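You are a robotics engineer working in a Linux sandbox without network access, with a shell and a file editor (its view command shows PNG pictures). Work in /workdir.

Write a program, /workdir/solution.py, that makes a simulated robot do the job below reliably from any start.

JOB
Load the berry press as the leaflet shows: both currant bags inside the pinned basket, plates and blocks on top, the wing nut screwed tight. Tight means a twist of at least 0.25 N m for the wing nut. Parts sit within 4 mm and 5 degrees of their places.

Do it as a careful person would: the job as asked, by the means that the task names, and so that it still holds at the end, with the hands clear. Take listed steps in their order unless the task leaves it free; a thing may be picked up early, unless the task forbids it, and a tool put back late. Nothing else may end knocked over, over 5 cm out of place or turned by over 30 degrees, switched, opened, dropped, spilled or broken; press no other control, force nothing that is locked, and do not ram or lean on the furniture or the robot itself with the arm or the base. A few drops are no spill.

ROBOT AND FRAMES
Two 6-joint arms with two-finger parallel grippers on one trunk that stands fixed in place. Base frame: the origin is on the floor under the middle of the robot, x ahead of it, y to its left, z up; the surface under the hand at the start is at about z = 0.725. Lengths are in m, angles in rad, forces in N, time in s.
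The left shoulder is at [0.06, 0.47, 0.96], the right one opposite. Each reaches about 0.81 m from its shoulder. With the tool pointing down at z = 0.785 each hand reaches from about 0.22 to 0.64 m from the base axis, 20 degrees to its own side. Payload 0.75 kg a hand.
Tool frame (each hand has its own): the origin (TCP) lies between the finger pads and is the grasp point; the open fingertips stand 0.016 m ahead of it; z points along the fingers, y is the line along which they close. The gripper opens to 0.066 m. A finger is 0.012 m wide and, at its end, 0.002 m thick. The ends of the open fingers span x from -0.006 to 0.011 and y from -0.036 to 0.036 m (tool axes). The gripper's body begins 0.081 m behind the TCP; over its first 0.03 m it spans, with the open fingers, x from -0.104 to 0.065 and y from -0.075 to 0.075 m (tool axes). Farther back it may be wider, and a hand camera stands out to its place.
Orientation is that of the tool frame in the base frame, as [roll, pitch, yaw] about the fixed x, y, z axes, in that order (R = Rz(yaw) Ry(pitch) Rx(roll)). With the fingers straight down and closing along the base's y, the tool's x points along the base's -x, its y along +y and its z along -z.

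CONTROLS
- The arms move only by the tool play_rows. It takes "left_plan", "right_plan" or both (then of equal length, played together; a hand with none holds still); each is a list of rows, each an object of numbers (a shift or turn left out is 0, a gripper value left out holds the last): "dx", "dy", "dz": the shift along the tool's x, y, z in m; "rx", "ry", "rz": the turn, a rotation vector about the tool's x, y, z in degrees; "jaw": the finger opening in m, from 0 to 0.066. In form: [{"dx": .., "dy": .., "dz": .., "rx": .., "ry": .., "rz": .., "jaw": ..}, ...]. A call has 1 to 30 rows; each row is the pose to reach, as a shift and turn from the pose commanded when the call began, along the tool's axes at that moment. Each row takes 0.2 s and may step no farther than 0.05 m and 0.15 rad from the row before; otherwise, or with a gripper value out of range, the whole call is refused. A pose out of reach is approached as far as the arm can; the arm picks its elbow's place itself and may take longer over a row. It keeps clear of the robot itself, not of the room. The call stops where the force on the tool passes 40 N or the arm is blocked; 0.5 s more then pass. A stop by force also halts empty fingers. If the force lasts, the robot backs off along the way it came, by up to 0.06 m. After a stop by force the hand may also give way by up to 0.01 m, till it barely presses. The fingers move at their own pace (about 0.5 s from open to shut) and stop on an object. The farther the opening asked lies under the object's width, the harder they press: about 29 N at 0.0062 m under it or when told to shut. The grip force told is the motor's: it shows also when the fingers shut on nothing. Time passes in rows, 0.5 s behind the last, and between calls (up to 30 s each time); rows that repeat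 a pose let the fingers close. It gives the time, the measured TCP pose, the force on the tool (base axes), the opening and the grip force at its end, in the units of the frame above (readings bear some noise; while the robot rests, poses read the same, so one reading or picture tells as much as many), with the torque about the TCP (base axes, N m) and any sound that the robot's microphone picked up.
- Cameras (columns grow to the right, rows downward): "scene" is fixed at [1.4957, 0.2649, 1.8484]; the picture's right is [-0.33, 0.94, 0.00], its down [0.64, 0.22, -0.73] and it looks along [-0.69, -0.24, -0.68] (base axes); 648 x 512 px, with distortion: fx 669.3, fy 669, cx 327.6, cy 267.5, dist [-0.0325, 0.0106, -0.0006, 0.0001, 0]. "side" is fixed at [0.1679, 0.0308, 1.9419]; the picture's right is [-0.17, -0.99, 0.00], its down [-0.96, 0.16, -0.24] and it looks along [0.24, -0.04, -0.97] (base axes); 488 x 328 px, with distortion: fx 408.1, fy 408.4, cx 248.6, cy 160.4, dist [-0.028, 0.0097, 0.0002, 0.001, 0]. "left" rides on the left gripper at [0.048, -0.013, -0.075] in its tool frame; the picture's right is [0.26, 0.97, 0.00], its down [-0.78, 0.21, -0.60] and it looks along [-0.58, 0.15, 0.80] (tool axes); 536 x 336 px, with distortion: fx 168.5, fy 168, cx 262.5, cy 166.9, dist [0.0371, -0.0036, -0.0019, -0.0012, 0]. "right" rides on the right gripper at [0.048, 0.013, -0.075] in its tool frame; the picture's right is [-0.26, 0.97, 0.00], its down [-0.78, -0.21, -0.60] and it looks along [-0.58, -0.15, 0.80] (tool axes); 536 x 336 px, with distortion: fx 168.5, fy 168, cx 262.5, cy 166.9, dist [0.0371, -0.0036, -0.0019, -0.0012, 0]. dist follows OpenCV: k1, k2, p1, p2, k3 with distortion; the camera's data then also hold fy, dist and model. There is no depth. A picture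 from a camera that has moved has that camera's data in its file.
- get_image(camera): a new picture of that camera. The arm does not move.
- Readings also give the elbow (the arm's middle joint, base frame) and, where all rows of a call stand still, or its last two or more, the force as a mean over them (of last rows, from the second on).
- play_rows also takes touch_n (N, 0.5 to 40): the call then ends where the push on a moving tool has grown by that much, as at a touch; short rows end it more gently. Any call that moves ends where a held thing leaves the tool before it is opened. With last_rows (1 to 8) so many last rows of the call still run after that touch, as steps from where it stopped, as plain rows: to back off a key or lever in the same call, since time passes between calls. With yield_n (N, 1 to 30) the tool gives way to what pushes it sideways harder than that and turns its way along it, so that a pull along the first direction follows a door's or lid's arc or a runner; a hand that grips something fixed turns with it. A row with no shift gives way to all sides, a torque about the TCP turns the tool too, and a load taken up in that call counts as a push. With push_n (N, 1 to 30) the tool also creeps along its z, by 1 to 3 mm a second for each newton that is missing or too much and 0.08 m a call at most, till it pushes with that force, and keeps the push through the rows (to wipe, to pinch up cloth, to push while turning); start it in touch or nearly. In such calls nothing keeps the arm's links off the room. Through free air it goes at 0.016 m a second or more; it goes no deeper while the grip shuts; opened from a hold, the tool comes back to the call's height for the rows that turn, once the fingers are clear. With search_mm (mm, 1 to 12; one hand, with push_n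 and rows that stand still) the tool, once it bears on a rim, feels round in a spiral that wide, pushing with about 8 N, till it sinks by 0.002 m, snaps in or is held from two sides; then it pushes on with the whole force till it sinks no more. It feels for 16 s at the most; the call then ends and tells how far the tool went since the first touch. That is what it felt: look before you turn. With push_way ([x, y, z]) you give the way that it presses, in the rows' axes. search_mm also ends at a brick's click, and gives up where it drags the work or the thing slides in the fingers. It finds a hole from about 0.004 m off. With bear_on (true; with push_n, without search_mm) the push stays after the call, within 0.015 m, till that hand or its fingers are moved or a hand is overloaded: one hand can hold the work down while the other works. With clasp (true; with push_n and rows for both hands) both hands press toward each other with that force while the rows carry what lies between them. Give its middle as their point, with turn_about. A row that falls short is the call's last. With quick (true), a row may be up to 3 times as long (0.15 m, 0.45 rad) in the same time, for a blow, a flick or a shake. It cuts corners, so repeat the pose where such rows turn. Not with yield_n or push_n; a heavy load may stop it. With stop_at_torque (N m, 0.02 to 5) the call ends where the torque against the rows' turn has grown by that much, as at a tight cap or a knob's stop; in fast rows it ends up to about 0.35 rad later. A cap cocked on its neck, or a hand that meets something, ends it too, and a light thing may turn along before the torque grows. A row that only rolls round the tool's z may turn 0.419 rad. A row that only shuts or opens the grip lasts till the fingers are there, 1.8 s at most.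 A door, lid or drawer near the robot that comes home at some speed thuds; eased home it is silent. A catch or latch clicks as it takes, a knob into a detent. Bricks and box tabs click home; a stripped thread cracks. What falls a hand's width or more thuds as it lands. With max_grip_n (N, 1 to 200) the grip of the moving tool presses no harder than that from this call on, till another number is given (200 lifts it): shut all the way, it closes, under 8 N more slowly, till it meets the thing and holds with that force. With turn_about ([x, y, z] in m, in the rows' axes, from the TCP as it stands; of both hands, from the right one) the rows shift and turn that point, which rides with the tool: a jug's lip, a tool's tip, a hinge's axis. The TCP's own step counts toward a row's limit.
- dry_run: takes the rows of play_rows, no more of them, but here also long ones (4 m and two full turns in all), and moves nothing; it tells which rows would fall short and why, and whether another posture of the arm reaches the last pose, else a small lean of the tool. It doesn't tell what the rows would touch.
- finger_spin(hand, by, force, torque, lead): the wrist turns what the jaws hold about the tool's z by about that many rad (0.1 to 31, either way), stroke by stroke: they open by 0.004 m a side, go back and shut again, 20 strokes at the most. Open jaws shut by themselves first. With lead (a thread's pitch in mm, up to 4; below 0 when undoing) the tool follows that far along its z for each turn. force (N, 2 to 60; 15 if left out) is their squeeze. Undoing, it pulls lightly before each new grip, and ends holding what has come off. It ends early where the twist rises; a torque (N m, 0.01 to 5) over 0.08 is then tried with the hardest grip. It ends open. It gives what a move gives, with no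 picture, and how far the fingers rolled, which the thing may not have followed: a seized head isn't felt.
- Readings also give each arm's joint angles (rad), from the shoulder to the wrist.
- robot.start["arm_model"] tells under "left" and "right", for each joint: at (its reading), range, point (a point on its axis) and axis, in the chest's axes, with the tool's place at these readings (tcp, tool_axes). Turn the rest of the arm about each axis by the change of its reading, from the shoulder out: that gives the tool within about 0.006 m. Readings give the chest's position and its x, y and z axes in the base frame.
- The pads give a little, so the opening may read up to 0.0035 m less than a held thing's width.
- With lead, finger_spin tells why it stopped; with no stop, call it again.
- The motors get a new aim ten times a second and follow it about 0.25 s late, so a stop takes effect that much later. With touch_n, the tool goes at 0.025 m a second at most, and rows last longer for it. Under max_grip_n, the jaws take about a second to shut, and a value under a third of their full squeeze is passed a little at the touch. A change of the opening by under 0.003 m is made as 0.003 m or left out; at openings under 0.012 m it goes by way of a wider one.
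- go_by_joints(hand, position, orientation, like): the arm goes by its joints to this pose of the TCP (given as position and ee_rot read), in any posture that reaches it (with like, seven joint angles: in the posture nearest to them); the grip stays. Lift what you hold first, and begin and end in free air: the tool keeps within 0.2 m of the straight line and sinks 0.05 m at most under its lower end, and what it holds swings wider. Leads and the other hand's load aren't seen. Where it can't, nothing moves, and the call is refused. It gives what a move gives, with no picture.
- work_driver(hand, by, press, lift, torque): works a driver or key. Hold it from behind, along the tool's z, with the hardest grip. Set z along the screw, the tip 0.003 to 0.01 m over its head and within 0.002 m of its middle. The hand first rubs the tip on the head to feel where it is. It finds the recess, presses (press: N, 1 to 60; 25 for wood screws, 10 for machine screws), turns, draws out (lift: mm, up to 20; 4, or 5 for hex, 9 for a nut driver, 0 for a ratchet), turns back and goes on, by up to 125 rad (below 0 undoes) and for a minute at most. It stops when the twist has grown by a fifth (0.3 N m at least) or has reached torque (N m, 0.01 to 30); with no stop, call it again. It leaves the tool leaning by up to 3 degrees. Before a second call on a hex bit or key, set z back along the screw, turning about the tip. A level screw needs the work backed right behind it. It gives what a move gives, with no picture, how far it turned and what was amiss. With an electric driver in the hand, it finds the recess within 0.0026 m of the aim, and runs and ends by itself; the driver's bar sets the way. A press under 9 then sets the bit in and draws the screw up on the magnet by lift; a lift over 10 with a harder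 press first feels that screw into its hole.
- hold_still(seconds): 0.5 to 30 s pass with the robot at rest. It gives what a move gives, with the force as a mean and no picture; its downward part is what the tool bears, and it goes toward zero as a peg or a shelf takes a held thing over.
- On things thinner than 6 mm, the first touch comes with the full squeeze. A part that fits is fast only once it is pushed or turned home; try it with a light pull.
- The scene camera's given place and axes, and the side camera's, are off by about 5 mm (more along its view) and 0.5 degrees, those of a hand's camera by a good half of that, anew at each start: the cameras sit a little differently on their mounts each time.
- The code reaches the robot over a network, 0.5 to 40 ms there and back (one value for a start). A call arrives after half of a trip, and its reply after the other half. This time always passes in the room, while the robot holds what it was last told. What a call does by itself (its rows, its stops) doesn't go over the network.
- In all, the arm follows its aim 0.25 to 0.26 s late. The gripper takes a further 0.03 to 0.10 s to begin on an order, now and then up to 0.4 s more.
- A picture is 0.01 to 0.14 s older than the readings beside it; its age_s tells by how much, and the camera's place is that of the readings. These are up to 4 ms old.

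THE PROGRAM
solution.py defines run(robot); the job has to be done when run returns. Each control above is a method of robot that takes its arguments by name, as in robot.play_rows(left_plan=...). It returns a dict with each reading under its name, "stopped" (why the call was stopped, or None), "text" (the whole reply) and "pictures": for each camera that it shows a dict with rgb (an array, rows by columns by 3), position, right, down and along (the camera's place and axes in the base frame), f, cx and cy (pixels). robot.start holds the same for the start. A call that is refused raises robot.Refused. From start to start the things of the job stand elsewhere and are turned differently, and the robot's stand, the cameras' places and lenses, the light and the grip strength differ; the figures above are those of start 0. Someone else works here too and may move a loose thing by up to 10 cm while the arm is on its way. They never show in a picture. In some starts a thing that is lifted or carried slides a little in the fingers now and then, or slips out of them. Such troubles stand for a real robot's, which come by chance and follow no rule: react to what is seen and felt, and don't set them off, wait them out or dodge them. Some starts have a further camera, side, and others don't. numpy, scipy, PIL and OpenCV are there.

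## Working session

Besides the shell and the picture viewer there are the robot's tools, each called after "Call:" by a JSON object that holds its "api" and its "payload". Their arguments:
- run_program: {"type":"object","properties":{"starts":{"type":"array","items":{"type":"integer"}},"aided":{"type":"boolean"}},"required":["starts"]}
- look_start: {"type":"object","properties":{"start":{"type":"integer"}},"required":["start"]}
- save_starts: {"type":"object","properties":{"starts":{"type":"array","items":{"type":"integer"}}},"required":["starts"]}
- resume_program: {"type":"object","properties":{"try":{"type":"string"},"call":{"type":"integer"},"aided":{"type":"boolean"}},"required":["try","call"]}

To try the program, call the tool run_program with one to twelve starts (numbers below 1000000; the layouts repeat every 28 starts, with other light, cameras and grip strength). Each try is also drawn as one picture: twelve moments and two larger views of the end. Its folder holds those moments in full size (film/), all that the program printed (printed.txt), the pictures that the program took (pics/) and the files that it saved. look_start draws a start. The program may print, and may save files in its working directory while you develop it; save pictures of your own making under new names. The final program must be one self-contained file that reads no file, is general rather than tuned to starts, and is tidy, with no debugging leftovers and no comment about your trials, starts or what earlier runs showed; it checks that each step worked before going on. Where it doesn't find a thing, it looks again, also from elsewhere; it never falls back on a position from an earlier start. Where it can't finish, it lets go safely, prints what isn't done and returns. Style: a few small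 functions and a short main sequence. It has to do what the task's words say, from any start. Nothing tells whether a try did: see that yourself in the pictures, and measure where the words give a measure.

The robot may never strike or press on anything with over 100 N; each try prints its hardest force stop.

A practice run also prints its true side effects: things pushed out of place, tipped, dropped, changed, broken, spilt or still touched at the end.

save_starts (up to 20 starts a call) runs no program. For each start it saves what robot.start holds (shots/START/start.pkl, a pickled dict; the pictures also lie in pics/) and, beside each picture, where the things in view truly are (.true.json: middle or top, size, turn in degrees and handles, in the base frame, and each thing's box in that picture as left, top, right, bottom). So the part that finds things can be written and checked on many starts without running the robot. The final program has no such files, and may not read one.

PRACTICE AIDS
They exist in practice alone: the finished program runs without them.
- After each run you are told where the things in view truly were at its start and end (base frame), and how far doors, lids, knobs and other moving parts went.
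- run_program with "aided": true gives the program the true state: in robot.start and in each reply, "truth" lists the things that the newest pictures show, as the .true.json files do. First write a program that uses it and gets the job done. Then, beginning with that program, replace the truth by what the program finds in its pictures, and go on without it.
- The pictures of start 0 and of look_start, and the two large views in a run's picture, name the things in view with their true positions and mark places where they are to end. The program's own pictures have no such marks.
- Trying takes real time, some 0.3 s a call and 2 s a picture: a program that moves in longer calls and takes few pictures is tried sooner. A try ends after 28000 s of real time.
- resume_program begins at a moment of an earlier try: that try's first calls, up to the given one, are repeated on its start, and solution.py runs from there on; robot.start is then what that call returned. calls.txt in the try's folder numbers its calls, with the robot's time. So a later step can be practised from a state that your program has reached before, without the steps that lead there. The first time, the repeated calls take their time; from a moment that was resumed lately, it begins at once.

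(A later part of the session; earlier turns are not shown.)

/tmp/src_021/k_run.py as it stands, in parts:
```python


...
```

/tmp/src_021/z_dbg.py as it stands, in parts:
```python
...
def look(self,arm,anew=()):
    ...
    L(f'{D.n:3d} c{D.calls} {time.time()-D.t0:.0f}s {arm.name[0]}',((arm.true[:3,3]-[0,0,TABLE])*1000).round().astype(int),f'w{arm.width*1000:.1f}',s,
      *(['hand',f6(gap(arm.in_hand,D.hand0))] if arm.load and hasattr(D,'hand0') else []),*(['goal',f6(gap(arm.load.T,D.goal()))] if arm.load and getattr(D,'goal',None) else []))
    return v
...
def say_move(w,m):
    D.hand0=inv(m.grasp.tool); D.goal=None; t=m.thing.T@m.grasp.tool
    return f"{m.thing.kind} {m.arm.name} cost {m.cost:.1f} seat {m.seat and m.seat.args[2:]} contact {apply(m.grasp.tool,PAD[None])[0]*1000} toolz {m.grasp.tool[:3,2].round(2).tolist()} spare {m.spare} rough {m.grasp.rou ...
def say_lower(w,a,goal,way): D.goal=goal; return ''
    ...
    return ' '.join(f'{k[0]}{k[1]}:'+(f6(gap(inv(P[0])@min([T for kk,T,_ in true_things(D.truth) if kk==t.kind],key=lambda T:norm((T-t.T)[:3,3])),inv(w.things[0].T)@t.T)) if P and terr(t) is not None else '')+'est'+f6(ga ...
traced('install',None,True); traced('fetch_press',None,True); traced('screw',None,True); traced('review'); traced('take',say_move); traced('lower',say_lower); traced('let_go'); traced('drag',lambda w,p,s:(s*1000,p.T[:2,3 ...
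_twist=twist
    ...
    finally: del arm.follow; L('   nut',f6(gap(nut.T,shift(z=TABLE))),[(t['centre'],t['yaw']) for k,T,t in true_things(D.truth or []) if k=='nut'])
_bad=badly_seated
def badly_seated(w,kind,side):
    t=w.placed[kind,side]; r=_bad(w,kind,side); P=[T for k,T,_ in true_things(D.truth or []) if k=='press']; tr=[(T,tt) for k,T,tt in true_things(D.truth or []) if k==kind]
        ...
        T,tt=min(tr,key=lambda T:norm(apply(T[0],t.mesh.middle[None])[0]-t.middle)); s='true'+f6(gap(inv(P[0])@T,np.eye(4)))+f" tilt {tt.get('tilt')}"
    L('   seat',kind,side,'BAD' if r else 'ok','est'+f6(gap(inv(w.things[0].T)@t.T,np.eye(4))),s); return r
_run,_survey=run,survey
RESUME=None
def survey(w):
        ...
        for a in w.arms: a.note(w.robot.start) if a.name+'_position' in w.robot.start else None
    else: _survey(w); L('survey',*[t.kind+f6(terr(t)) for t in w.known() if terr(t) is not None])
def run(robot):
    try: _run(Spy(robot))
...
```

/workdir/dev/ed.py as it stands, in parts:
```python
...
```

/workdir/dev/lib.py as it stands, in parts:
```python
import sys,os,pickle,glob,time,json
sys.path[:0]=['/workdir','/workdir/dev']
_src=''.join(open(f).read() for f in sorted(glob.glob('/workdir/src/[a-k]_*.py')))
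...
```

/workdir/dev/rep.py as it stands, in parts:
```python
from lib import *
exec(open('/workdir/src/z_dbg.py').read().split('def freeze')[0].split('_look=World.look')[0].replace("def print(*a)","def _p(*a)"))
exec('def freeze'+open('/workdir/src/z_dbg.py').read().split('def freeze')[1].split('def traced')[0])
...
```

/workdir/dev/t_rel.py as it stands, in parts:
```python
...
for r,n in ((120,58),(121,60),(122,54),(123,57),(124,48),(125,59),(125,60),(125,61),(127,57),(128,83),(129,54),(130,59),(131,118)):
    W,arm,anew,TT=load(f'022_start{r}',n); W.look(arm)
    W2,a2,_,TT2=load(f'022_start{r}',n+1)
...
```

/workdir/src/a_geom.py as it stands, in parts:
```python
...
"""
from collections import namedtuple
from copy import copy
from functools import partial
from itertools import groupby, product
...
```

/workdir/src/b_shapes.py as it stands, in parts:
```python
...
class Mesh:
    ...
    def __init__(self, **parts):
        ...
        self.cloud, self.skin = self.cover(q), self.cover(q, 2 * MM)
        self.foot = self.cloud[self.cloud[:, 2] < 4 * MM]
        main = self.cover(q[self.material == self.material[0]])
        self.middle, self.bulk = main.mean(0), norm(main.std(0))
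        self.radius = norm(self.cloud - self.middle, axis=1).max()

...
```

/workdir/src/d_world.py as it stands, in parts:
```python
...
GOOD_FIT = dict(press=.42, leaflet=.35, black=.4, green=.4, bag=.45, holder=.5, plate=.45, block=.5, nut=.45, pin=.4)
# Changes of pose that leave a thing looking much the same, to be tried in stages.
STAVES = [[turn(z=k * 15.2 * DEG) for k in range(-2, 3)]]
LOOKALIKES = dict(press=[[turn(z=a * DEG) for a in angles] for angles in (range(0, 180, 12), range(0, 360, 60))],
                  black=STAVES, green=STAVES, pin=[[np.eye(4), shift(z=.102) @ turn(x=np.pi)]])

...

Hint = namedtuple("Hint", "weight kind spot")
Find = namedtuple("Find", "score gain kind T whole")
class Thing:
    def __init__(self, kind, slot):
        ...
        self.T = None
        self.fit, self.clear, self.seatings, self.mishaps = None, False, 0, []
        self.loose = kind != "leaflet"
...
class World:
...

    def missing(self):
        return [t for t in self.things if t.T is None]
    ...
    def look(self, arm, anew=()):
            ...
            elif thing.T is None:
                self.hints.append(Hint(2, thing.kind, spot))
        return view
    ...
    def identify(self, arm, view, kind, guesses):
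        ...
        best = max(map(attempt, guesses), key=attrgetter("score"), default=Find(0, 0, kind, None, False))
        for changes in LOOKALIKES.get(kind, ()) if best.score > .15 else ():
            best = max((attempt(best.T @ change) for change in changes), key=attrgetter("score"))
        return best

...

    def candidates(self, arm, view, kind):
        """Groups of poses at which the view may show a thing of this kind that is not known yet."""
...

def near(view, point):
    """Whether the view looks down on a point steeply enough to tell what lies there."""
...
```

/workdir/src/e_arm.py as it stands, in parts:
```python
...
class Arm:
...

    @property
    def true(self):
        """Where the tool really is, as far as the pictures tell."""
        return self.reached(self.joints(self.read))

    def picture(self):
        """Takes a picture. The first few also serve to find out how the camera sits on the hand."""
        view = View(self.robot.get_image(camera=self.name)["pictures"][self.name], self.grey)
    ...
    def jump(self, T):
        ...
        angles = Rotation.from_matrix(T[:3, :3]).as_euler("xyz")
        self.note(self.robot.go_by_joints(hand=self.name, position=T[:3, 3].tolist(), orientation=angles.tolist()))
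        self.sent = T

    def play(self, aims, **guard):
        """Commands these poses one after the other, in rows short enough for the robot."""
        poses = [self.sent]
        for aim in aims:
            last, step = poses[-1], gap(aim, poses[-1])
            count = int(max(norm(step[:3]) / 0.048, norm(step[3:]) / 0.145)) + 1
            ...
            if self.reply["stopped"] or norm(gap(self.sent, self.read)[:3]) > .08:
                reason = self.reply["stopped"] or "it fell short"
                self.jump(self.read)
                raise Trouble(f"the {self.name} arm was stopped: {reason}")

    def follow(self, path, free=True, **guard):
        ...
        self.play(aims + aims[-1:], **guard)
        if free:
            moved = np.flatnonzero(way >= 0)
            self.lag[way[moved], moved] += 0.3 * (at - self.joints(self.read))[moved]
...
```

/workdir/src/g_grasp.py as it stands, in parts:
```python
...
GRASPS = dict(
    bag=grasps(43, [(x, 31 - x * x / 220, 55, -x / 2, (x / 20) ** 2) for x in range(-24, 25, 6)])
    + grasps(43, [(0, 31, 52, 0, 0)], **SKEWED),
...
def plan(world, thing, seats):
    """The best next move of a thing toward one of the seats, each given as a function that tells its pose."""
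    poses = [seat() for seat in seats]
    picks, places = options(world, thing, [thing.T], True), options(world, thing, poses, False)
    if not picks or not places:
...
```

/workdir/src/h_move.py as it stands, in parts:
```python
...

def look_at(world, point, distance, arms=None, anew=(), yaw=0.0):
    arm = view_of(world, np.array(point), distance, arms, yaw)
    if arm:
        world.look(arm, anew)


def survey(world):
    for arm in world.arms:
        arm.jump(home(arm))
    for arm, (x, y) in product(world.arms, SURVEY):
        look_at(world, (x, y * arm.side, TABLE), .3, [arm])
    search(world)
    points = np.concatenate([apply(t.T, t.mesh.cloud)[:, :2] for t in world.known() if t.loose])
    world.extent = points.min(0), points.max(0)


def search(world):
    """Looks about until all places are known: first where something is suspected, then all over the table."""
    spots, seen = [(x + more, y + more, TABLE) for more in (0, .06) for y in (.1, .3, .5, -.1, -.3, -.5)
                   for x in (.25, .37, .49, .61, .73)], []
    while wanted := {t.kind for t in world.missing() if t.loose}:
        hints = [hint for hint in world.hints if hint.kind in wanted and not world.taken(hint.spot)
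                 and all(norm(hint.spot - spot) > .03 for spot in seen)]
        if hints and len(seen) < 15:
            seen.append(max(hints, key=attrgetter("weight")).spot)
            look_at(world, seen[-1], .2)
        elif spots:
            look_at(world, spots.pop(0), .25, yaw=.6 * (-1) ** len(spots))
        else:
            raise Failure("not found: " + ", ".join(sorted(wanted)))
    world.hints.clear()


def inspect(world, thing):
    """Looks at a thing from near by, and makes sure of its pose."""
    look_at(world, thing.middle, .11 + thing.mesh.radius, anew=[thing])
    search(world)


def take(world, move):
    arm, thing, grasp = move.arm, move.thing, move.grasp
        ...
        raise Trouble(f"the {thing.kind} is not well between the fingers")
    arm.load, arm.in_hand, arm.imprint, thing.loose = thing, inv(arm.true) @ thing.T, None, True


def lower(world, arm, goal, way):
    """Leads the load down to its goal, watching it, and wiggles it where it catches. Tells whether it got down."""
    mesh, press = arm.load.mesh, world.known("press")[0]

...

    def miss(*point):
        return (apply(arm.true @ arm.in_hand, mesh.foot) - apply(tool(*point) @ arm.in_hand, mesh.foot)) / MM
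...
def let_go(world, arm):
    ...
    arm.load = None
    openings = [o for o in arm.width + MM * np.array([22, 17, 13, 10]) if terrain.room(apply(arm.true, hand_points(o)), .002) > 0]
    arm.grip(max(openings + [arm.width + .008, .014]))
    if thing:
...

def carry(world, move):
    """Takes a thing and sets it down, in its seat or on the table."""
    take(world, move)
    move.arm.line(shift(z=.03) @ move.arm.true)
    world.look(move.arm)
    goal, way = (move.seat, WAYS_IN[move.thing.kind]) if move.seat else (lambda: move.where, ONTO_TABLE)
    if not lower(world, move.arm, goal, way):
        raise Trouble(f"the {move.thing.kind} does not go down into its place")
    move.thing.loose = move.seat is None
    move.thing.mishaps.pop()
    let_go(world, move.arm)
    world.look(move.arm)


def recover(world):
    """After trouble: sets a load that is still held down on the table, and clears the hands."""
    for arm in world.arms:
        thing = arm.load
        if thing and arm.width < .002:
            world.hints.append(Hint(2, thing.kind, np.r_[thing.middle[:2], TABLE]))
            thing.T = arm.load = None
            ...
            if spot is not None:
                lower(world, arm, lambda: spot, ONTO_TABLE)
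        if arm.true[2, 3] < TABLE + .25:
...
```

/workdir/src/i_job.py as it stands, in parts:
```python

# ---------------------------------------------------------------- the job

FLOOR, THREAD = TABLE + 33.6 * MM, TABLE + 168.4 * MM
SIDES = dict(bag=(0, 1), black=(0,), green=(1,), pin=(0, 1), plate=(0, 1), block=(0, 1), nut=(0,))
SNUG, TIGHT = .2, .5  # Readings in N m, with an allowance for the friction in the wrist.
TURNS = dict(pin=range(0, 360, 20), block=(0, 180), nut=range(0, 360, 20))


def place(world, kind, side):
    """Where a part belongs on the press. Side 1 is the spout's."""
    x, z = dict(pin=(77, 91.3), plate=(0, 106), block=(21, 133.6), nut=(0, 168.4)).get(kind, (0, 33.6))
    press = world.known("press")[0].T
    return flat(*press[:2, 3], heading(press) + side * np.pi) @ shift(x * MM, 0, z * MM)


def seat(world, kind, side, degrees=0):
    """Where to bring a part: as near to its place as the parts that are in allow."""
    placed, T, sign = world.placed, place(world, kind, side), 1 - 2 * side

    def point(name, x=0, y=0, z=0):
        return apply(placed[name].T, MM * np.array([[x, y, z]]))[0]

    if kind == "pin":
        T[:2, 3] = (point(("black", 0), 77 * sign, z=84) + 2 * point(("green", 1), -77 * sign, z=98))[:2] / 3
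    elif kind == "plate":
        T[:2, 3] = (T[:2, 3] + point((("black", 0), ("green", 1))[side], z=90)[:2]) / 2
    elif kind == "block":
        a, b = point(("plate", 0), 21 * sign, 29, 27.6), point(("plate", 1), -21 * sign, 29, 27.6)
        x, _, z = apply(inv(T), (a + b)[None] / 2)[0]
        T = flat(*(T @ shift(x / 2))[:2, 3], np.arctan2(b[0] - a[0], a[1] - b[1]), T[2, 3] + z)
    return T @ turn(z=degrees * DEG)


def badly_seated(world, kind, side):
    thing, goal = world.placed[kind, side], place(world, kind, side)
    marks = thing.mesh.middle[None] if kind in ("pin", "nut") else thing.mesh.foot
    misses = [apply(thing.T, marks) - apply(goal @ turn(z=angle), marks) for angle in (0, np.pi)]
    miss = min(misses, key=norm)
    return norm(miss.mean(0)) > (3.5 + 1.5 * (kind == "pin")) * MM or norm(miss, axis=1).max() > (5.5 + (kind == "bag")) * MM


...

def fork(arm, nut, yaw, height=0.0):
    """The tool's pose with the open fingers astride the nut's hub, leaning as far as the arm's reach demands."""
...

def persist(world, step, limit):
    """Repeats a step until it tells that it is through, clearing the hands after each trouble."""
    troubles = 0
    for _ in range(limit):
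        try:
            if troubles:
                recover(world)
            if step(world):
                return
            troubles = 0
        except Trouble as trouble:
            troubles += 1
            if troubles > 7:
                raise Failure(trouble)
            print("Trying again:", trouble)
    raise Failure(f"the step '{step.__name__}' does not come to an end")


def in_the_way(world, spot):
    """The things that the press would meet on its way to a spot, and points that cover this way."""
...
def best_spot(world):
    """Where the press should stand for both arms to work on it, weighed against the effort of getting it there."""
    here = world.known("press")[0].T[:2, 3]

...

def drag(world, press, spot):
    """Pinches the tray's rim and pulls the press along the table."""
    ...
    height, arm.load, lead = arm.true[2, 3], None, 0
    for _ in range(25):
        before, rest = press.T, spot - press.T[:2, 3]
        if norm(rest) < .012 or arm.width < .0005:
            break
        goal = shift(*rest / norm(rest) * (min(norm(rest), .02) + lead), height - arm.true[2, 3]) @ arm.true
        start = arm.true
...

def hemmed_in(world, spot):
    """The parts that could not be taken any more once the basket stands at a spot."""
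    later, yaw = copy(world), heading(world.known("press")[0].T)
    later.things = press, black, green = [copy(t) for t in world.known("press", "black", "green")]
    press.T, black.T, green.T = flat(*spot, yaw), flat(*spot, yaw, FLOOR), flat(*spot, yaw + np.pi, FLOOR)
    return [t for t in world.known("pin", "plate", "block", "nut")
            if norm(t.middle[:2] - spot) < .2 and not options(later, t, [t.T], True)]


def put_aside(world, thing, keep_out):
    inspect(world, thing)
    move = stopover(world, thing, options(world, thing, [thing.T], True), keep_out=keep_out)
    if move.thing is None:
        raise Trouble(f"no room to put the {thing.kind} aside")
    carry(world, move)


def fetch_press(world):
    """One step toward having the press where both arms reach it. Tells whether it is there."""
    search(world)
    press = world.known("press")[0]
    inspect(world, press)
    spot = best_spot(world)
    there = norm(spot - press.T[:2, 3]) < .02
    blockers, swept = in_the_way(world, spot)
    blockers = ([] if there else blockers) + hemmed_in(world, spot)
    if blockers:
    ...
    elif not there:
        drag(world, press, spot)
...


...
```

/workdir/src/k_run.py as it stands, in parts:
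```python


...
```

View /workdir/v/a.png

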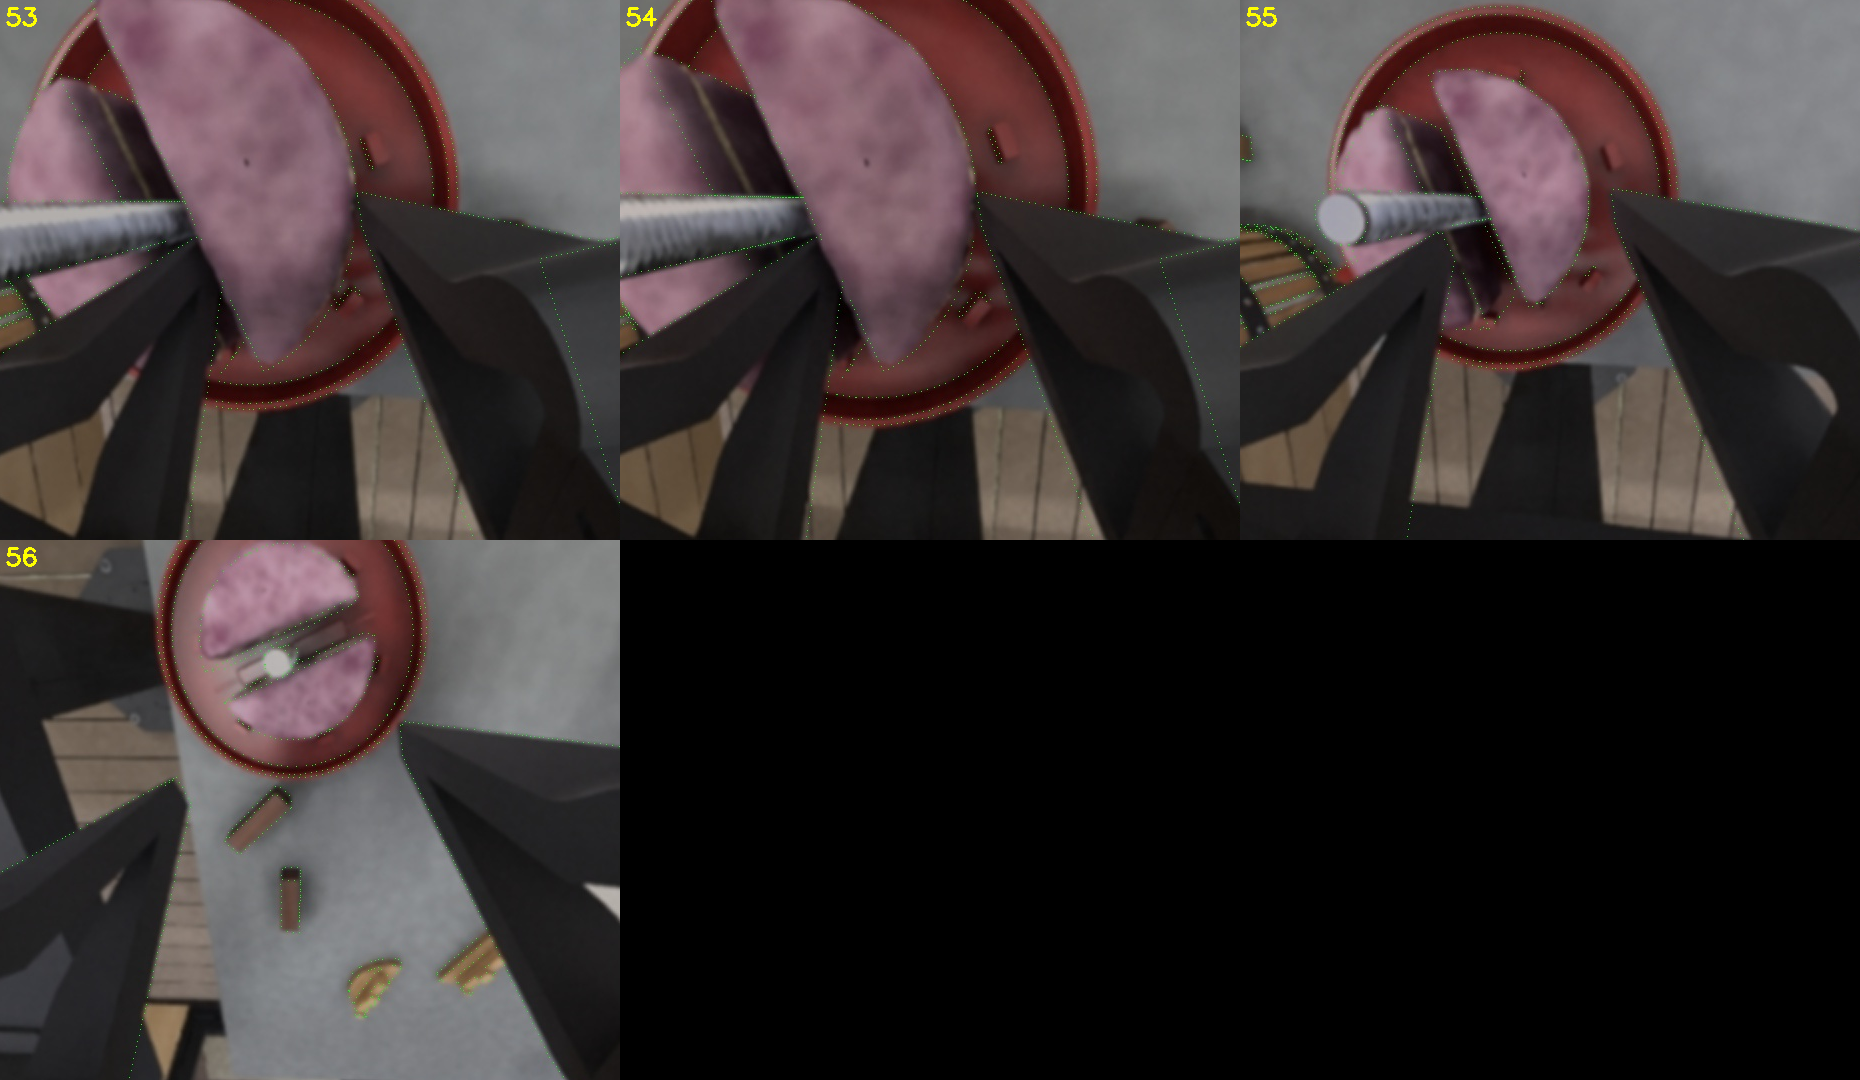

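```bash
cd /workdir; rm -rf /tmp/src_022; cp -r src /tmp/src_022; cat > /tmp/e1.py <<'E'
import sys; sys.path.insert(0,'/workdir/dev')
from ed import *
# ---- geometry
sub('a',"from collections import namedtuple\n","from collections import namedtuple\nfrom contextlib import suppress\n")
sub('b',"        self.foot = self.cloud[self.cloud[:, 2] < 4 * MM]\n",
"        self.foot = self.cloud[self.cloud[:, 2] < 4 * MM]\n        self.crown = self.cloud[self.cloud[:, 2] > q[..., 2].max() - 4 * MM]\n")
# ---- world
sub('d',"""LOOKALIKES = dict(press=[[turn(z=a * DEG) for a in angles] for angles in (range(0, 180, 12), range(0, 360, 60))],
                  black=STAVES, green=STAVES, pin=[[np.eye(4), shift(z=.102) @ turn(x=np.pi)]])""",
"""LOOKALIKES = dict(press=[turn(z=k * 12 * DEG) for k in range(-2, 3)], black=STAVES, green=STAVES,
                  pin=[np.eye(4), shift(z=.102) @ turn(x=np.pi)])""")
sub('d',"# Changes of pose that leave a thing looking much the same, to be tried in stages.\nSTAVES = [[turn(z=k * 15.2 * DEG) for k in range(-2, 3)]]","# Changes of pose that leave a thing looking much the same.\nSTAVES = [turn(z=k * 15.2 * DEG) for k in range(-2, 3)]")
sub('d',"""        for changes in LOOKALIKES.get(kind, ()) if best.score > .15 else ():
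            best = max((attempt(best.T @ change) for change in changes), key=attrgetter("score"))
""","""        if best.score > .15 and kind in LOOKALIKES:
            best = max((attempt(best.T @ change) for change in LOOKALIKES[kind]), key=attrgetter("score"))
""")
sub('d',"""    def missing(self):""","""    @property
    def press(self):
        if self.things[0].T is None:
            raise Trouble("the press is not where it was")
        return self.things[0]

    def missing(self):""")
sub('d',"""def near(view, point):""",'''def spout_heading(view, free, T):
    """The heading of the press at T by its spout, a narrow red streak outside the rim. None if the view hides it."""
    r, a = np.meshgrid(np.array([108, 111, 114]) * MM, np.arange(0, 360, 2) * DEG)
    uv = view.project(T[:3, 3] + np.stack([r * np.sin(a), -r * np.cos(a), 0 * a + 36 * MM], -1))
    red = (pick(view.tint, uv)[..., 1] * pick(free.astype("f4"), uv)[..., 0]).mean(1)
    peak = red - np.maximum(np.roll(red, 4), np.roll(red, -4)).clip(0)
    return a[peak.argmax(), 0] if peak.max() > .25 else None


def near(view, point):''')
# ---- arm
sub('e',"""        self.note(self.robot.go_by_joints(hand=self.name, position=T[:3, 3].tolist(), orientation=angles.tolist()))
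        self.sent = T
""","""        self.sent = T
        self.note(self.robot.go_by_joints(hand=self.name, position=T[:3, 3].tolist(), orientation=angles.tolist()))

    def give_up(self, reason):
        self.jump(self.read)
        raise Trouble(f"the {self.name} arm was stopped: {reason}")
""")
sub('e',"""                reason = self.reply["stopped"] or "it fell short"
                self.jump(self.read)
                raise Trouble(f"the {self.name} arm was stopped: {reason}")
""","""                self.give_up(self.reply["stopped"] or "it fell short")
""")
sub('e',"""        if free:
            moved""","""        if free and norm(gap(self.tool(at), self.read)[:2]) > .02:
            self.give_up("it strayed")
        if free:
            moved""")
# ---- grasps, plan
sub('g',"[(x, 31 - x * x / 220, 55, -x / 2, (x / 20) ** 2) for x in range(-24, 25, 6)]","[(x, 31 - x * x / 220, 58, -x / 4, (x / 20) ** 2) for x in range(-24, 25, 6)]")
sub('g',"""    \"\"\"The best next move of a thing toward one of the seats, each given as a function that tells its pose.\"\"\"
    poses = [seat() for seat in seats]
""","""    \"\"\"The best next move of a thing toward one of the seats.\"\"\"
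    poses = [seat_pose(world, seat) for seat in seats]
""")
# ---- moves
between('h','def look_at','def take','''def look_at(world, point, distance, arms=None, anew=(), yaw=0.0):
    arm = view_of(world, np.array(point), distance, arms, yaw)
    return arm and world.look(arm, anew)


def survey(world):
    for arm in world.arms:
        arm.jump(home(arm))
    for arm, (x, y) in product(world.arms, SURVEY):
        look_at(world, (x, y * arm.side, TABLE), .3, [arm])
    search(world, *COUNTS)
    points = np.concatenate([apply(t.T, t.mesh.cloud)[:, :2] for t in world.known() if t.loose])
    world.extent = points.min(0), points.max(0)
    return True


def search(world, *urgent):
    """Looks for missing things where they are suspected, and for the urgent kinds all over the table."""
    spots, seen = [(x + more, y + more, TABLE) for more in (0, .06) for y in (.1, .3, .5, -.1, -.3, -.5)
                   for x in (.25, .37, .49, .61, .73)], []
    while wanted := {t.kind for t in world.missing() if t.loose}:
        hints = [hint for hint in world.hints if hint.kind in wanted and not world.taken(hint.spot)
                 and all(norm(hint.spot - spot) > .03 for spot in seen)]
        if hints and len(seen) < 15:
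            seen.append(max(hints, key=attrgetter("weight")).spot)
            look_at(world, seen[-1], .2, yaw=.6 * np.random.default_rng(len(world.hints)).normal())
        elif spots and wanted & set(urgent):
            look_at(world, spots.pop(0), .25, yaw=.6 * (-1) ** len(spots))
        else:
            break
    world.hints = [hint for hint in world.hints if hint.kind in wanted and hint.weight == LAST_SEEN]


def at_hand(world, kind):
    """The things of a kind that are not in their places yet. If none is known, it is searched for."""
    for urgent in ((), (kind,)):
        search(world, *urgent)
        if found := [t for t in world.known(kind) if t not in world.placed.values()]:
            return found
    raise Failure(f"the {kind} is not to be found")


def inspect(world, thing):
    """Looks at a thing from near by, and makes sure of its pose."""
    look_at(world, thing.middle, .11 + thing.mesh.radius, anew=[thing])
    if thing.T is None:
        raise Trouble(f"the {thing.kind} is not where it was")


''')
sub('h',"look_at(world, seen[-1], .2, yaw=.6 * np.random.default_rng(len(world.hints)).normal())","look_at(world, seen[-1], .2)")
sub('d',"Hint = namedtuple","LAST_SEEN = 2  # The weight of a hint at where a thing got lost.\nHint = namedtuple")
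sub('d',"Hint(2, thing.kind, spot)","Hint(LAST_SEEN, thing.kind, spot)")
sub('h',"""    arm.load, arm.in_hand, arm.imprint, thing.loose = thing, inv(arm.true) @ thing.T, None, True
""","""    arm.load, arm.in_hand, arm.imprint, thing.loose = thing, inv(arm.true) @ thing.T, None, True
    world.placed = {key: t for key, t in world.placed.items() if t is not thing}
""")
between('h',"    mesh, press = arm.load.mesh","    def miss",'''    mesh = arm.load.mesh

    def tool(height, out):
        T = shift(z=height * MM) @ goal(height)
        if out:
            away = (apply(T, mesh.middle[None])[0] - world.press.T[:3, 3])[:2]
            T = shift(*away / norm(away) * out * MM) @ T
        return T @ inv(arm.in_hand)

''')
sub('h',"terrain.room(apply(arm.true, hand_points(o)), .002) > 0]\n    arm.grip(max(openings + [arm.width + .008, .014]))","terrain.room(apply(arm.true, hand_points(o)), .006) > 0]\n    arm.grip(max(openings + [arm.width + .006, .014]))")
between('h','def carry','def recover','''def carry(world, move):
    """Takes a thing and sets it down, in its seat or on the table."""
    arm, thing, seat = move.arm, move.thing, move.seat
    take(world, move)
    arm.line(shift(z=.03) @ arm.true)
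    world.look(arm)
    goal, way = (partial(seat_pose, world, seat), WAYS_IN[thing.kind]) if seat else (lambda _: move.where, ONTO_TABLE)
    if not lower(world, arm, goal, way):
        raise Trouble(f"the {thing.kind} does not go down into its place")
    if seat:
        world.placed[seat.kind, seat.side] = thing
        world.press.loose = thing.loose = False
    thing.mishaps.pop()
    let_go(world, arm)
    world.look(arm)


''')
sub('h',"world.hints.append(Hint(2, thing.kind, np.r_[thing.middle[:2], TABLE]))","world.hints.append(Hint(LAST_SEEN, thing.kind, np.r_[arm.true[:2, 3], TABLE]))")
sub('h',"lambda: spot","lambda _: spot")
# ---- job
between('i','# ---------------------------------------------------------------- the job','def fork','''# ---------------------------------------------------------------- the job

SNUG, TIGHT = .2, .5  # Readings in N m, with an allowance for the friction in the wrist.


def look_over(world):
    """Looks at the parts on the press from two sides."""
    arm = min(world.arms, key=lambda arm: norm((arm.true - world.press.T)[:2, 3]))
    for thing in world.placed.values():
        world.loosen(thing, thing.T, spread(1, 1), thing.T @ pose(thing.mesh.middle))
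    for yaw in (-.8, .8):
        look_at(world, world.press.T[:3, 3] + [0, 0, .12], .13, [arm], yaw=yaw)


def correction(world):
    """Checks the parts that went in last. Gives the move to seat one anew that sits badly, if it can be taken."""
    look_over(world)
    latest = max((kind for kind, _ in world.placed), key=list(SIDES).index)
    for (kind, side), thing in world.placed.items():
        if kind == latest and thing.corrections < 2 and misfit(world, kind, side) > 1:
            move = plan(world, thing, seats(kind, [side]))
            if move.thing:
                print(f"The {kind} sits badly and is taken again.")
                thing.corrections += 1
                return move


def next_move(world):
    """The move that brings the next part into its place, or to where it can be taken there. None if all are in."""
    for kind in SIDES:
        if free := seats(kind, [side for side in SIDES[kind] if (kind, side) not in world.placed]):
            thing = min(at_hand(world, kind), key=lambda t: plan(world, t, free).cost)
            inspect(world, thing)
            move = plan(world, thing, free)
            if move.thing is None:
                raise Trouble(f"no way to bring the {kind} to its place")
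            return move


def install(world):
    """One step of loading the press. Tells whether all parts are in."""
    if not world.placed and not fetch_press(world):
        return False
    move = world.placed and correction(world) or next_move(world)
    if move:
        carry(world, move)
    return not move


''')
between('i','def persist','def in_the_way','''def persist(world, step, limit):
    """Repeats a step until it tells that it is through, clearing the hands after each trouble."""
    troubles = 0
    for _ in range(limit):
        try:
            if troubles:
                recover(world)
            if step(world):
                return
            troubles = 0
        except (Trouble, world.robot.Refused) as trouble:
            troubles += 1
            if troubles > 7:
                raise Failure(trouble)
            print("Trying again:", trouble)
    raise Failure(f"the step '{step.__name__}' does not come to an end")


''')
sub('i','    press = world.known("press")[0]\n    outline','    press = world.press\n    outline')
sub('i','here = world.known("press")[0].T[:2, 3]','here = world.press.T[:2, 3]')
between('i','def drag','def hemmed_in','''def drag(world, spot):
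    """Pinches the tray's rim and pulls the press along the table."""
    press = world.press
    way = inv(press.T)[:2, :2] @ (spot - press.T[:2, 3])
    angle = np.arctan2(-way[0], way[1]) / DEG
    rim = [(x, y, z, a, ((a - angle) / 8) ** 2) for x, y, z, a, _ in on_arc(98, 43, angle + np.arange(-15, 16, 5), 1)]
    picks = options(world, press, [press.T], True, grasps(4, rim, range(-40, 41, 10), (-16, -8, 0, 8, 16)))
    ahead = shift(*spot - press.T[:2, 3]) @ press.T
    pick = min(picks, key=lambda o: o.cost + posture_cost(o.arm, ahead @ o.grasp.tool), default=None)
    if pick is None:
        raise Trouble("the press is out of reach")
    arm = pick.arm
    take(world, Move(0, press, arm, pick.grasp, pick.spare, None, None))
    goal, arm.load, lead = arm.true, None, 0
    while norm(rest := spot - world.press.T[:2, 3]) > .012 and arm.width > .0005:
        start = arm.true
        goal[:2, 3] = start[:2, 3] + rest / norm(rest) * (min(norm(rest), .02) + lead)
        arm.line(goal, .01, free=False)
        gained = (arm.true - start)[:2, 3]
        if lead == LONGEST_LEAD and norm(gained) < .003 or arm.margin(arm.true) < 0:
            break
        lead, press.T = min(norm((goal - arm.true)[:2, 3]), LONGEST_LEAD), shift(*gained) @ press.T
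        world.loosen(press, press.T, spread((4, 4, 0), (0, 0, 5)))
        world.look(arm)
    arm.jump(arm.read)
    press.mishaps.pop()
    let_go(world, arm)


''')
sub('i',"SNUG, TIGHT = .2, .5  # Readings in N m, with an allowance for the friction in the wrist.\n","SNUG, TIGHT = .2, .5  # Readings in N m, with an allowance for the friction in the wrist.\nLONGEST_LEAD = .04  # How far the command may run ahead of the soft arm when it pulls.\n")
between('i','def hemmed_in',None,'''def hemmed_in(world, spot):
    """The parts that could not be taken any more once the basket stands at a spot."""
    later, yaw = copy(world), heading(world.press.T)
    later.things = press, black, green = [copy(t) for t in world.things if t.kind in ("press", "black", "green")]
    press.T, black.T, green.T = flat(*spot, yaw), flat(*spot, yaw, FLOOR), flat(*spot, yaw + np.pi, FLOOR)
    return [t for t in world.known("pin", "plate", "block", "nut")
            if norm(t.middle[:2] - spot) < .2 and not options(later, t, [t.T], True)]


def put_aside(world, thing, keep_out):
    inspect(world, thing)
    move = stopover(world, thing, options(world, thing, [thing.T], True), keep_out=keep_out)
    if move.thing is None:
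        raise Trouble(f"no room to put the {thing.kind} aside")
    carry(world, move)


def orient(world):
    """Looks round the press till the spout shows, since the tray looks much the same from six sides."""
    for distance, yaw, arm in product((.24, .32), (0, 1.2, -1.2), world.arms):
        view = look_at(world, world.press.middle, distance, [arm], yaw=yaw)
        angle = view and spout_heading(view, Render(view, world.bodies(arm, [])).free, world.press.T)
        if angle is not None:
            world.put(world.press, flat(*world.press.T[:2, 3], angle), ON_TABLE)
            return world.update(arm, view)
    raise Trouble("the spout is not to be seen")


def fetch_press(world):
    """One step toward having the press where both arms reach it. Tells whether it is there."""
    press, = at_hand(world, "press")
    inspect(world, press)
    spot = best_spot(world)
    there = norm(spot - press.T[:2, 3]) < .02
    blockers, swept = in_the_way(world, spot)
    blockers = ([] if there else blockers) + hemmed_in(world, spot)
    if blockers:
        put_aside(world, blockers[0], np.r_[swept, spot + 1.3 * (swept[-len(swept) // 6:] - spot)])
    elif there:
        orient(world)
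    else:
        drag(world, spot)
    return there and not blockers


def verify(world):
    look_over(world)
    for kind, side in world.placed:
        if kind != "nut" and misfit(world, kind, side) > 1.5:
            print(f"Not sure that the {kind} sits well.")
    if world.placed["nut", 0].T[2, 3] > THREAD - 7 * MM:
        print("Not done: the nut is tight, but not down on the blocks.")
    return True


def withdraw(world):
    recover(world)
    for arm in world.arms:
        travel(world, arm, home(arm))
    return True
''')
open('/workdir/src/k_run.py','w').write('''

def run(robot):
    world = World(robot, [Arm(robot, name) for name in ("left", "right")])
    try:
        persist(world, survey, 3)
        persist(world, install, 50)
        persist(world, screw, 24)
        persist(world, verify, 3)
    except Failure as failure:
        left = [kind for kind in SIDES for side in SIDES[kind] if (kind, side) not in world.placed]
        print(f"Not done: {failure}. Still to go in: {', '.join(left) or 'nothing'}. The nut is not tight.")
    with suppress(Failure):
        persist(world, withdraw, 3)
''')
sub('d',"self.fit, self.clear, self.seatings, self.mishaps","self.fit, self.clear, self.corrections, self.mishaps")
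s=open('/workdir/src/g_grasp.py').read()
open('/workdir/src/g_grasp.py','w').write('''

# ---------------------------------------------------------------- places on the press

FLOOR, THREAD = TABLE + 33.6 * MM, TABLE + 168.4 * MM
# The parts in the leaflet's order, with their sides of the press. Side 1 is the spout's.
SIDES = dict(bag=(0, 1), black=(0,), green=(1,), pin=(0, 1), plate=(0, 1), block=(0, 1), nut=(0,))
TURNS = dict(pin=range(0, 360, 20), block=(0, 180), nut=range(0, 360, 20))
Seat = namedtuple("Seat", "kind side degrees")


def seats(kind, sides):
    return [Seat(kind, side, degrees) for side in sides for degrees in TURNS.get(kind, (0,))]


def place(world, kind, side):
    """Where a part belongs."""
    x, z = dict(pin=(77, 91.3), plate=(0, 106), block=(21, 133.6), nut=(0, 168.4)).get(kind, (0, 33.6))
    press = world.press.T
    return flat(*press[:2, 3], heading(press) + side * np.pi) @ shift(x * MM, 0, z * MM)


def seat_pose(world, seat, height=0):
    """Where to bring a part, while it is that high (mm): as near to its place as the parts that are in allow."""
    kind, side, degrees = seat
    T, sign = place(world, kind, side), 1 - 2 * side

    def point(name, x=0, y=0, z=0):
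        return apply(world.placed[name].T, MM * np.array([[x, y, z]]))[0]

    if kind == "bag":
        T = T @ shift(y=.7 * MM)  # Room for a finger between the bags.
    elif kind in ("black", "green") and height > 20:
        x, y, _ = apply(inv(T), point(("bag", side), z=66)[None])[0]
        off = np.array([x, y, heading(inv(T) @ world.placed["bag", side].T)])
        x, y, yaw = off - off.clip(-spread(1.5, 1.5)[1:4], spread(1.5, 1.5)[1:4])
        T = T @ flat(x, y, yaw, 0)
    elif kind == "pin":
        T[:2, 3] = (point(("black", 0), 77 * sign, z=84) + 2 * point(("green", 1), -77 * sign, z=98))[:2] / 3
    elif kind == "plate":
        T[:2, 3] = (T[:2, 3] + point((("black", 0), ("green", 1))[side], z=90)[:2]) / 2
    elif kind == "block":
        a, b = point(("plate", 0), 21 * sign, 29, 27.6), point(("plate", 1), -21 * sign, 29, 27.6)
        x, _, z = apply(inv(T), (a + b)[None] / 2)[0]
        T = flat(*(T @ shift(x / 2))[:2, 3], np.arctan2(b[0] - a[0], a[1] - b[1]), T[2, 3] + z)
    return T @ turn(z=degrees * DEG)


def misfit(world, kind, side):
    """How far a part is from its place, with 1 for as much as may pass."""
    thing, goal = world.placed[kind, side], place(world, kind, side)
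    marks = thing.mesh.middle[None] if kind in ("pin", "nut") else thing.mesh.crown
    miss = min((apply(thing.T, marks) - apply(goal @ turn(z=angle), marks) for angle in (0, np.pi)), key=norm) / MM
    return max(norm(miss.mean(0)) / (3.5 + 1.5 * (kind == "pin")), norm(miss, axis=1).max() / (5.5 + (kind == "bag")))
'''+s)
# ---- harness
f='/workdir/src/z_dbg.py'
sub(f,"gap(arm.load.T,D.goal())","gap(arm.load.T,D.goal(0))")
sub(f,"m.seat and m.seat.args[2:]","m.seat and tuple(m.seat[1:])")
sub(f,"traced('fetch_press',None,True); traced('screw',None,True); traced('review')","traced('fetch_press'); traced('orient'); traced('screw',None,True); traced('correction')")
sub(f,"lambda w,p,s:(s*1000,p.T[:2,3]*1000)","lambda w,s:(s*1000,w.press.T[:2,3]*1000)")
sub(f,"_bad=badly_seated\ndef badly_seated(w,kind,side):","_bad=misfit\ndef misfit(w,kind,side):")
sub(f,"'BAD' if r else 'ok'","f'{r:.2f}'")
sub(f,"    else: _survey(w); L('survey',*[t.kind+f6(terr(t)) for t in w.known() if terr(t) is not None])","    else: _survey(w); L('survey',*[t.kind+f6(terr(t)) for t in w.known() if terr(t) is not None])\n    return True")
sub(f,"_run,_survey=run,survey","""_orient=orient
def orient(w):
    _orient(w); L('   press',f6(terr(w.press)) if terr(w.press) is not None else '')
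_run,_survey=run,survey""")
E
python /tmp/e1.py && ./mk.sh && grep -n 'known("press")\[0\]\|badly_seated\|seatings' src/*.py dev/t_seq.py; cat dev/t_seq.py; cat mk.sh py dev/lib.py
```

```text
from t_plan import *
def go(s):
    W=make(s); out=[]; press=W.things[0]; t0=time.time()
    for _ in range(6):
        spot=best_spot(W)
        there=norm(spot-press.T[:2,3])<.02
        bl,sw=in_the_way(W,spot); bl=([] if there else bl)+hemmed_in(W,spot); sw=np.r_[sw, spot + 1.3 * (sw[-len(sw) // 6:] - spot)]
        if there and not bl: break
        if bl:
            m=stopover(W,bl[0],options(W,bl[0],[bl[0].T],True),keep_out=sw); out.append(f'aside-{bl[0].kind}:{m.cost:.1f}')
            if m.thing is None: break
            m.thing.T=m.where
        else: out.append(f'drag{(spot-press.T[:2,3])*100//1}->{spot}'); press.T=shift(*spot-press.T[:2,3])@press.T
    for kind in SIDES:
        for _ in SIDES[kind]:
            for k in range(4):
                free=seats(W,kind,[s for s in SIDES[kind] if (kind,s) not in W.placed])
                m=min((plan(W,t,free) for t in W.known(kind) if t not in W.placed.values()),key=lambda m:m.cost)
                if m.thing is None:
                    t=[t for t in W.known(kind) if t not in W.placed.values()][0]; out.append(f'FAIL-{kind}@{t.middle[:2]}'); t.T=free[0](); W.placed[kind,free[0].args[2]]=t; break
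                out.append(f"{kind[:3] if m.seat else kind[:3].upper()}{m.arm.name[0]}{m.cost:.1f}"); m.thing.T=m.where
                if m.seat: W.placed[kind,m.seat.args[2]]=m.thing; break
            else: out.append('LOOP'); print(s,*out,flush=True); return
    print(s,*out,f'{time.time()-t0:.0f}s',flush=True)
if __name__=='__main__':
  for s in sys.argv[1:]: go(int(s))
#!/bin/bash
# mk.sh [state.pkl] [extra.py]: development build
cd /workdir; cat src/[a-k]_*.py src/y_truth.py src/z_dbg.py > solution.py
[ -n "$1" ] && echo "RESUME='/workdir/$1'" >> solution.py
[ -n "$2" ] && cat $2 >> solution.py
python -m py_compile solution.py
#!/bin/bash
cd /workdir; OMP_NUM_THREADS=1 PYTHONPATH=/workdir/dev:$PYTHONPATH timeout 570 python "$@"
import sys,os,pickle,glob,time,json
sys.path[:0]=['/workdir','/workdir/dev']
_src=''.join(open(f).read() for f in sorted(glob.glob('/workdir/src/[a-k]_*.py')))
open('/tmp/sol_all.py','w').write(_src)
exec(compile(_src,'/tmp/sol_all.py','exec'))
exec(open('/workdir/src/y_truth.py').read())
from mont import mont
np.set_printoptions(suppress=True,precision=2,linewidth=170)
def layout(s):
    import tr
    TT=[(k,T) for k,T,_ in true_things(tr.truth(s%28))]; P=dict(TT)['press']
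    if 'leaflet' not in dict(TT): TT.append(('leaflet',flat(P[0,3]+.17,P[1,3]+(.05 if s%28==3 else -.02),0)))
    return TT
def draw_top(TT,label='',extra=(),sc=380):
    im=np.full((int(.66*sc),int(1.26*sc),3),255,'u1'); px=lambda p:(int(.63*sc-p[1]*sc),int(.66*sc-(p[0]-.15)*sc))
    for k,T in TT:
        c=np.array(COLOURS[MATERIALS[SHAPES[k].material[0]]] if k not in('black','green') else COLOURS[k])[::-1]*130
        for p in apply(T,SHAPES[k].cloud[::2]): cv2.circle(im,px(p),0,c.tolist(),-1)
    for a in(1,-1): cv2.circle(im,px((.06,.47*a)),int(.58*sc),(255,150,0),1)
    for p in extra: cv2.circle(im,px(p),int(.1*sc),(0,0,255),1)
    cv2.putText(im,label,(5,20),0,.6,(0,0,0),2); cv2.rectangle(im,(0,0),(im.shape[1]-1,im.shape[0]-1),(0,0,0),1)
    return im
```

```bash
cd /workdir; cat > /tmp/e2.py <<'E'
import sys; sys.path.insert(0,'/workdir/dev')
from ed import *
sub('i',"""    while norm(rest := spot - world.press.T[:2, 3]) > .012 and arm.width > .0005:
        start = arm.true
""","""    for _ in range(25):
        start, rest = arm.true, spot - world.press.T[:2, 3]
        if norm(rest) < .012 or arm.width < .0005 or arm.margin(start) < 0:
            break
""")
sub('i',"norm(gained) < .003 or arm.margin(arm.true) < 0:","norm(gained) < .003:")
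sub('i',"""        angle = view and spout_heading(view, Render(view, world.bodies(arm, [])).free, world.press.T)
""","""        angle = view and world.spout_heading(arm, view)
""")
between('d','def spout_heading','def near','')
sub('d',"    def candidates(self",'''    def spout_heading(self, arm, view):
        """The press's heading by its spout, a narrow red streak outside the rim. None if the view hides it."""
        render = Render(view, self.bodies(arm, [t for t in self.known() if t is not self.press]))
        r, a = np.meshgrid(np.array([108, 111, 114]) * MM, np.arange(0, 360, 2) * DEG)
        uv = view.project(self.press.T[:3, 3] + np.stack([r * np.sin(a), -r * np.cos(a), 0 * a + 36 * MM], -1))
        red = pick(view.tint[..., 1] * (render.free & (render.face == 0)), uv).mean((1, 2))
        peak = red - np.maximum(np.roll(red, 4), np.roll(red, -4)).clip(0)
        return a[peak.argmax(), 0] if peak.max() > .25 else None

    def candidates(self''')
f='/workdir/dev/t_seq.py'
sub(f,"seats(W,kind,","seats(kind,")
sub(f,"t.T=free[0](); W.placed[kind,free[0].args[2]]=t","t.T=seat_pose(W,free[0]); W.placed[kind,free[0].side]=t")
sub(f,"m.seat.args[2]","m.seat.side")
E
python /tmp/e2.py && ./mk.sh; cat > dev/t_sp.py <<'E'
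from rep import *
import sys,glob
for run in sys.argv[1:]:
    out=[]
    for f in sorted(glob.glob(f'runs/{run}/dbg/*.pkl'))[:60]:
        n=int(f[-7:-4]); W,arm,anew,TT=load(run,n)
        if W.placed: break
        if W.things[0].T is None or arm.load or norm((arm.true-W.things[0].T)[:2,3])>.14 or arm.true[2,3]<TABLE+.2: continue
        for t in W.things: t.corrections=0
        v=W.look(arm)
        if W.things[0].T is None: continue
        a=W.spout_heading(arm,v); P=[T for k,T,_ in TT if k=='press']
        if P: out.append(f"{n}{arm.name[0]}:"+('-' if a is None else f'{((a-heading(P[0]))/DEG+180)%360-180:.0f}'))
    print(run,*out,flush=True)
E
(./py dev/t_sp.py $(ls runs | grep '^022_') > /tmp/sp.txt 2>&1 &) ; ./py dev/t_seq.py 0 1 2 3 4 5 6 7 8 9 10 11 12 13 | cut -c1-220; cat /tmp/sp.txt
```

```text
0 aside-green:0.1 aside-bag:0.5 drag[-14.   8.]->[ 0.43 -0.02] bagr1.6 bagr1.6 blal1.4 grel0.0 PINl2.8 pinl1.3 PINl3.1 pinl1.5 plar0.6 PLAr3.7 plar0.6 blor0.7 blor0.8 nutl0.3 16s
1 drag[-6.  4.]->[ 0.39 -0.04] bagr1.7 bagr1.8 blal0.9 grel0.0 pinl1.3 PINl5.4 pinl1.5 plar0.6 plar0.7 blor0.7 blor2.3 nutl0.3 10s
2 aside-block:0.6 drag[-20.   4.]->[ 0.37 -0.06] bagr1.6 bagr2.2 BLAl3.1 blal0.6 grel0.0 PINl2.9 pinl1.3 PINl3.7 pinl1.5 plar0.6 plar0.8 blor0.6 blor0.7 nutl0.3 17s
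3 drag[-8.  5.]->[0.39 0.  ] bagr1.7 BAGr4.6 bagr1.7 blal0.2 grel0.4 pinl1.5 pinl2.0 plar0.6 plar0.7 blor0.7 blor0.7 nutl0.1 15s
4 aside-green:0.1 drag[-17.  10.]->[0.39 0.  ] bagr1.4 bagr1.7 blal0.3 grel0.0 pinl1.4 pinl1.8 plar0.6 plar0.7 blor0.7 blor1.1 nutl0.1 10s
5 aside-block:0.6 drag[-7.  4.]->[ 0.39 -0.06] bagr1.7 bagr1.7 blal1.0 grel0.1 pinl1.5 pinl2.3 plar0.7 plar0.9 blor0.7 blor0.7 nutl0.4 12s
6 drag[-9.  5.]->[ 0.37 -0.06] bagr1.4 bagr1.7 BLAl1.9 blal0.1 grel0.5 pinl1.3 PINl3.1 pinl1.6 plar0.6 plar0.6 blor0.7 blor0.7 nutl0.3 11s
7 drag[-7.  1.]->[0.39 0.  ] bagr1.4 bagr1.7 blal0.0 grel0.4 pinl1.3 pinl1.7 plar0.6 PLAr3.0 plar0.6 blor0.7 blor0.8 nutl0.1 10s
8 drag[-10.   1.]->[ 0.43 -0.02] bagr1.4 bagr1.8 blal0.6 grel0.0 pinl1.3 PINl3.2 pinl1.5 plar0.6 plar0.7 blor0.7 blor0.8 nutl0.3 10s
9 aside-block:0.5 drag[-11.   2.]->[ 0.43 -0.02] bagr1.4 bagr2.6 blal0.6 grel0.0 pinl1.3 PINl3.2 pinl1.5 plar0.6 plar0.8 blor0.7 blol0.7 nutl0.3 11s
10 drag[-15.  -2.]->[0.39 0.  ] bagr1.4 bagr1.4 blal0.6 grel0.0 pinl1.3 pinl1.7 plar0.6 plar0.6 blor0.7 blor0.8 nutl0.3 7s
11 aside-block:0.6 drag[-15.   1.]->[0.39 0.  ] bagr1.4 bagr1.7 BLAl2.8 blal0.6 grel0.0 pinl1.5 PINl3.0 pinl1.5 plar0.6 plar0.7 blol0.7 blor0.7 nutl0.1 11s
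12 drag[-11.   1.]->[ 0.39 -0.02] bagr1.4 bagr1.6 blal0.3 grel0.0 PINl2.8 pinl1.3 PINl3.1 pinl1.5 plar0.6 plar0.7 blor0.7 blor0.7 nutl0.5 13s
13 drag[-7.  3.]->[0.39 0.  ] bagr1.7 bagr1.7 blal0.2 grel0.0 pinl2.1 PINl3.7 pinl1.5 plar0.7 plar0.7 blor0.7 blor0.8 nutl0.1 11s
022_start120 8r:2 15r:- 24r:- 36r:-
022_start121 8r:1 21r:- 40r:-
022_start122 8r:1 15l:-1 27l:1
022_start123 8r:0 16r:0 25r:0 37r:-1
022_start124 8r:- 15r:3 25r:-
022_start125 8r:- 15r:- 23l:-
022_start126 21l:- 30l:- 58l:-
022_start127 8r:- 14r:0 15r:0 26r:-1
022_start128 18l:-2 19l:- 30l:- 39l:- 53l:-
022_start129 18r:- 27r:- 34r:-
022_start130 8r:1 14r:- 15r:- 24r:- 36r:-
022_start131 23l:- 31l:- 40l:-
```

```bash
cd /workdir; cat > dev/t_sp2.py <<'E'
from rep import *
ims=[]
for r,n in ((120,36),(120,24),(125,23),(129,34),(131,40),(126,58)):
    W,arm,anew,TT=load(f'022_start{r}',n); v=W.look(arm); P=[T for k,T,_ in TT if k=='press'][0]
    im=cv2.resize((v.rgb[...,::-1]*120).clip(0,255).astype('u1'),None,fx=2,fy=2)
    u=v.project(apply(W.press.T@turn(z=heading(P)-heading(W.press.T)),np.array([[0,-.111,.036]])))[0]; cv2.circle(im,tuple(int(x*2) for x in u),22,(0,255,0),1)
    cv2.putText(im,f'{r} {n} {heading(P)/DEG:.0f}',(240,90),0,.8,(0,255,255),2); ims.append(im[40:580,230:850])
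cv2.imwrite('v/a.png',np.vstack([np.hstack(ims[:3]),np.hstack(ims[3:])]))
print([round(heading(dict(layout(s))['press'])/DEG) for s in range(28)])
E
./py dev/t_sp2.py
```

```text
[-90, -102, -98, -90, -100, -90, 93, -6, -92, -93, -171, -174, -89, -91, -90, 10, -92, -90, -101, -84, -96, -88, -87, -87, -91, -90, -98, -1]
```

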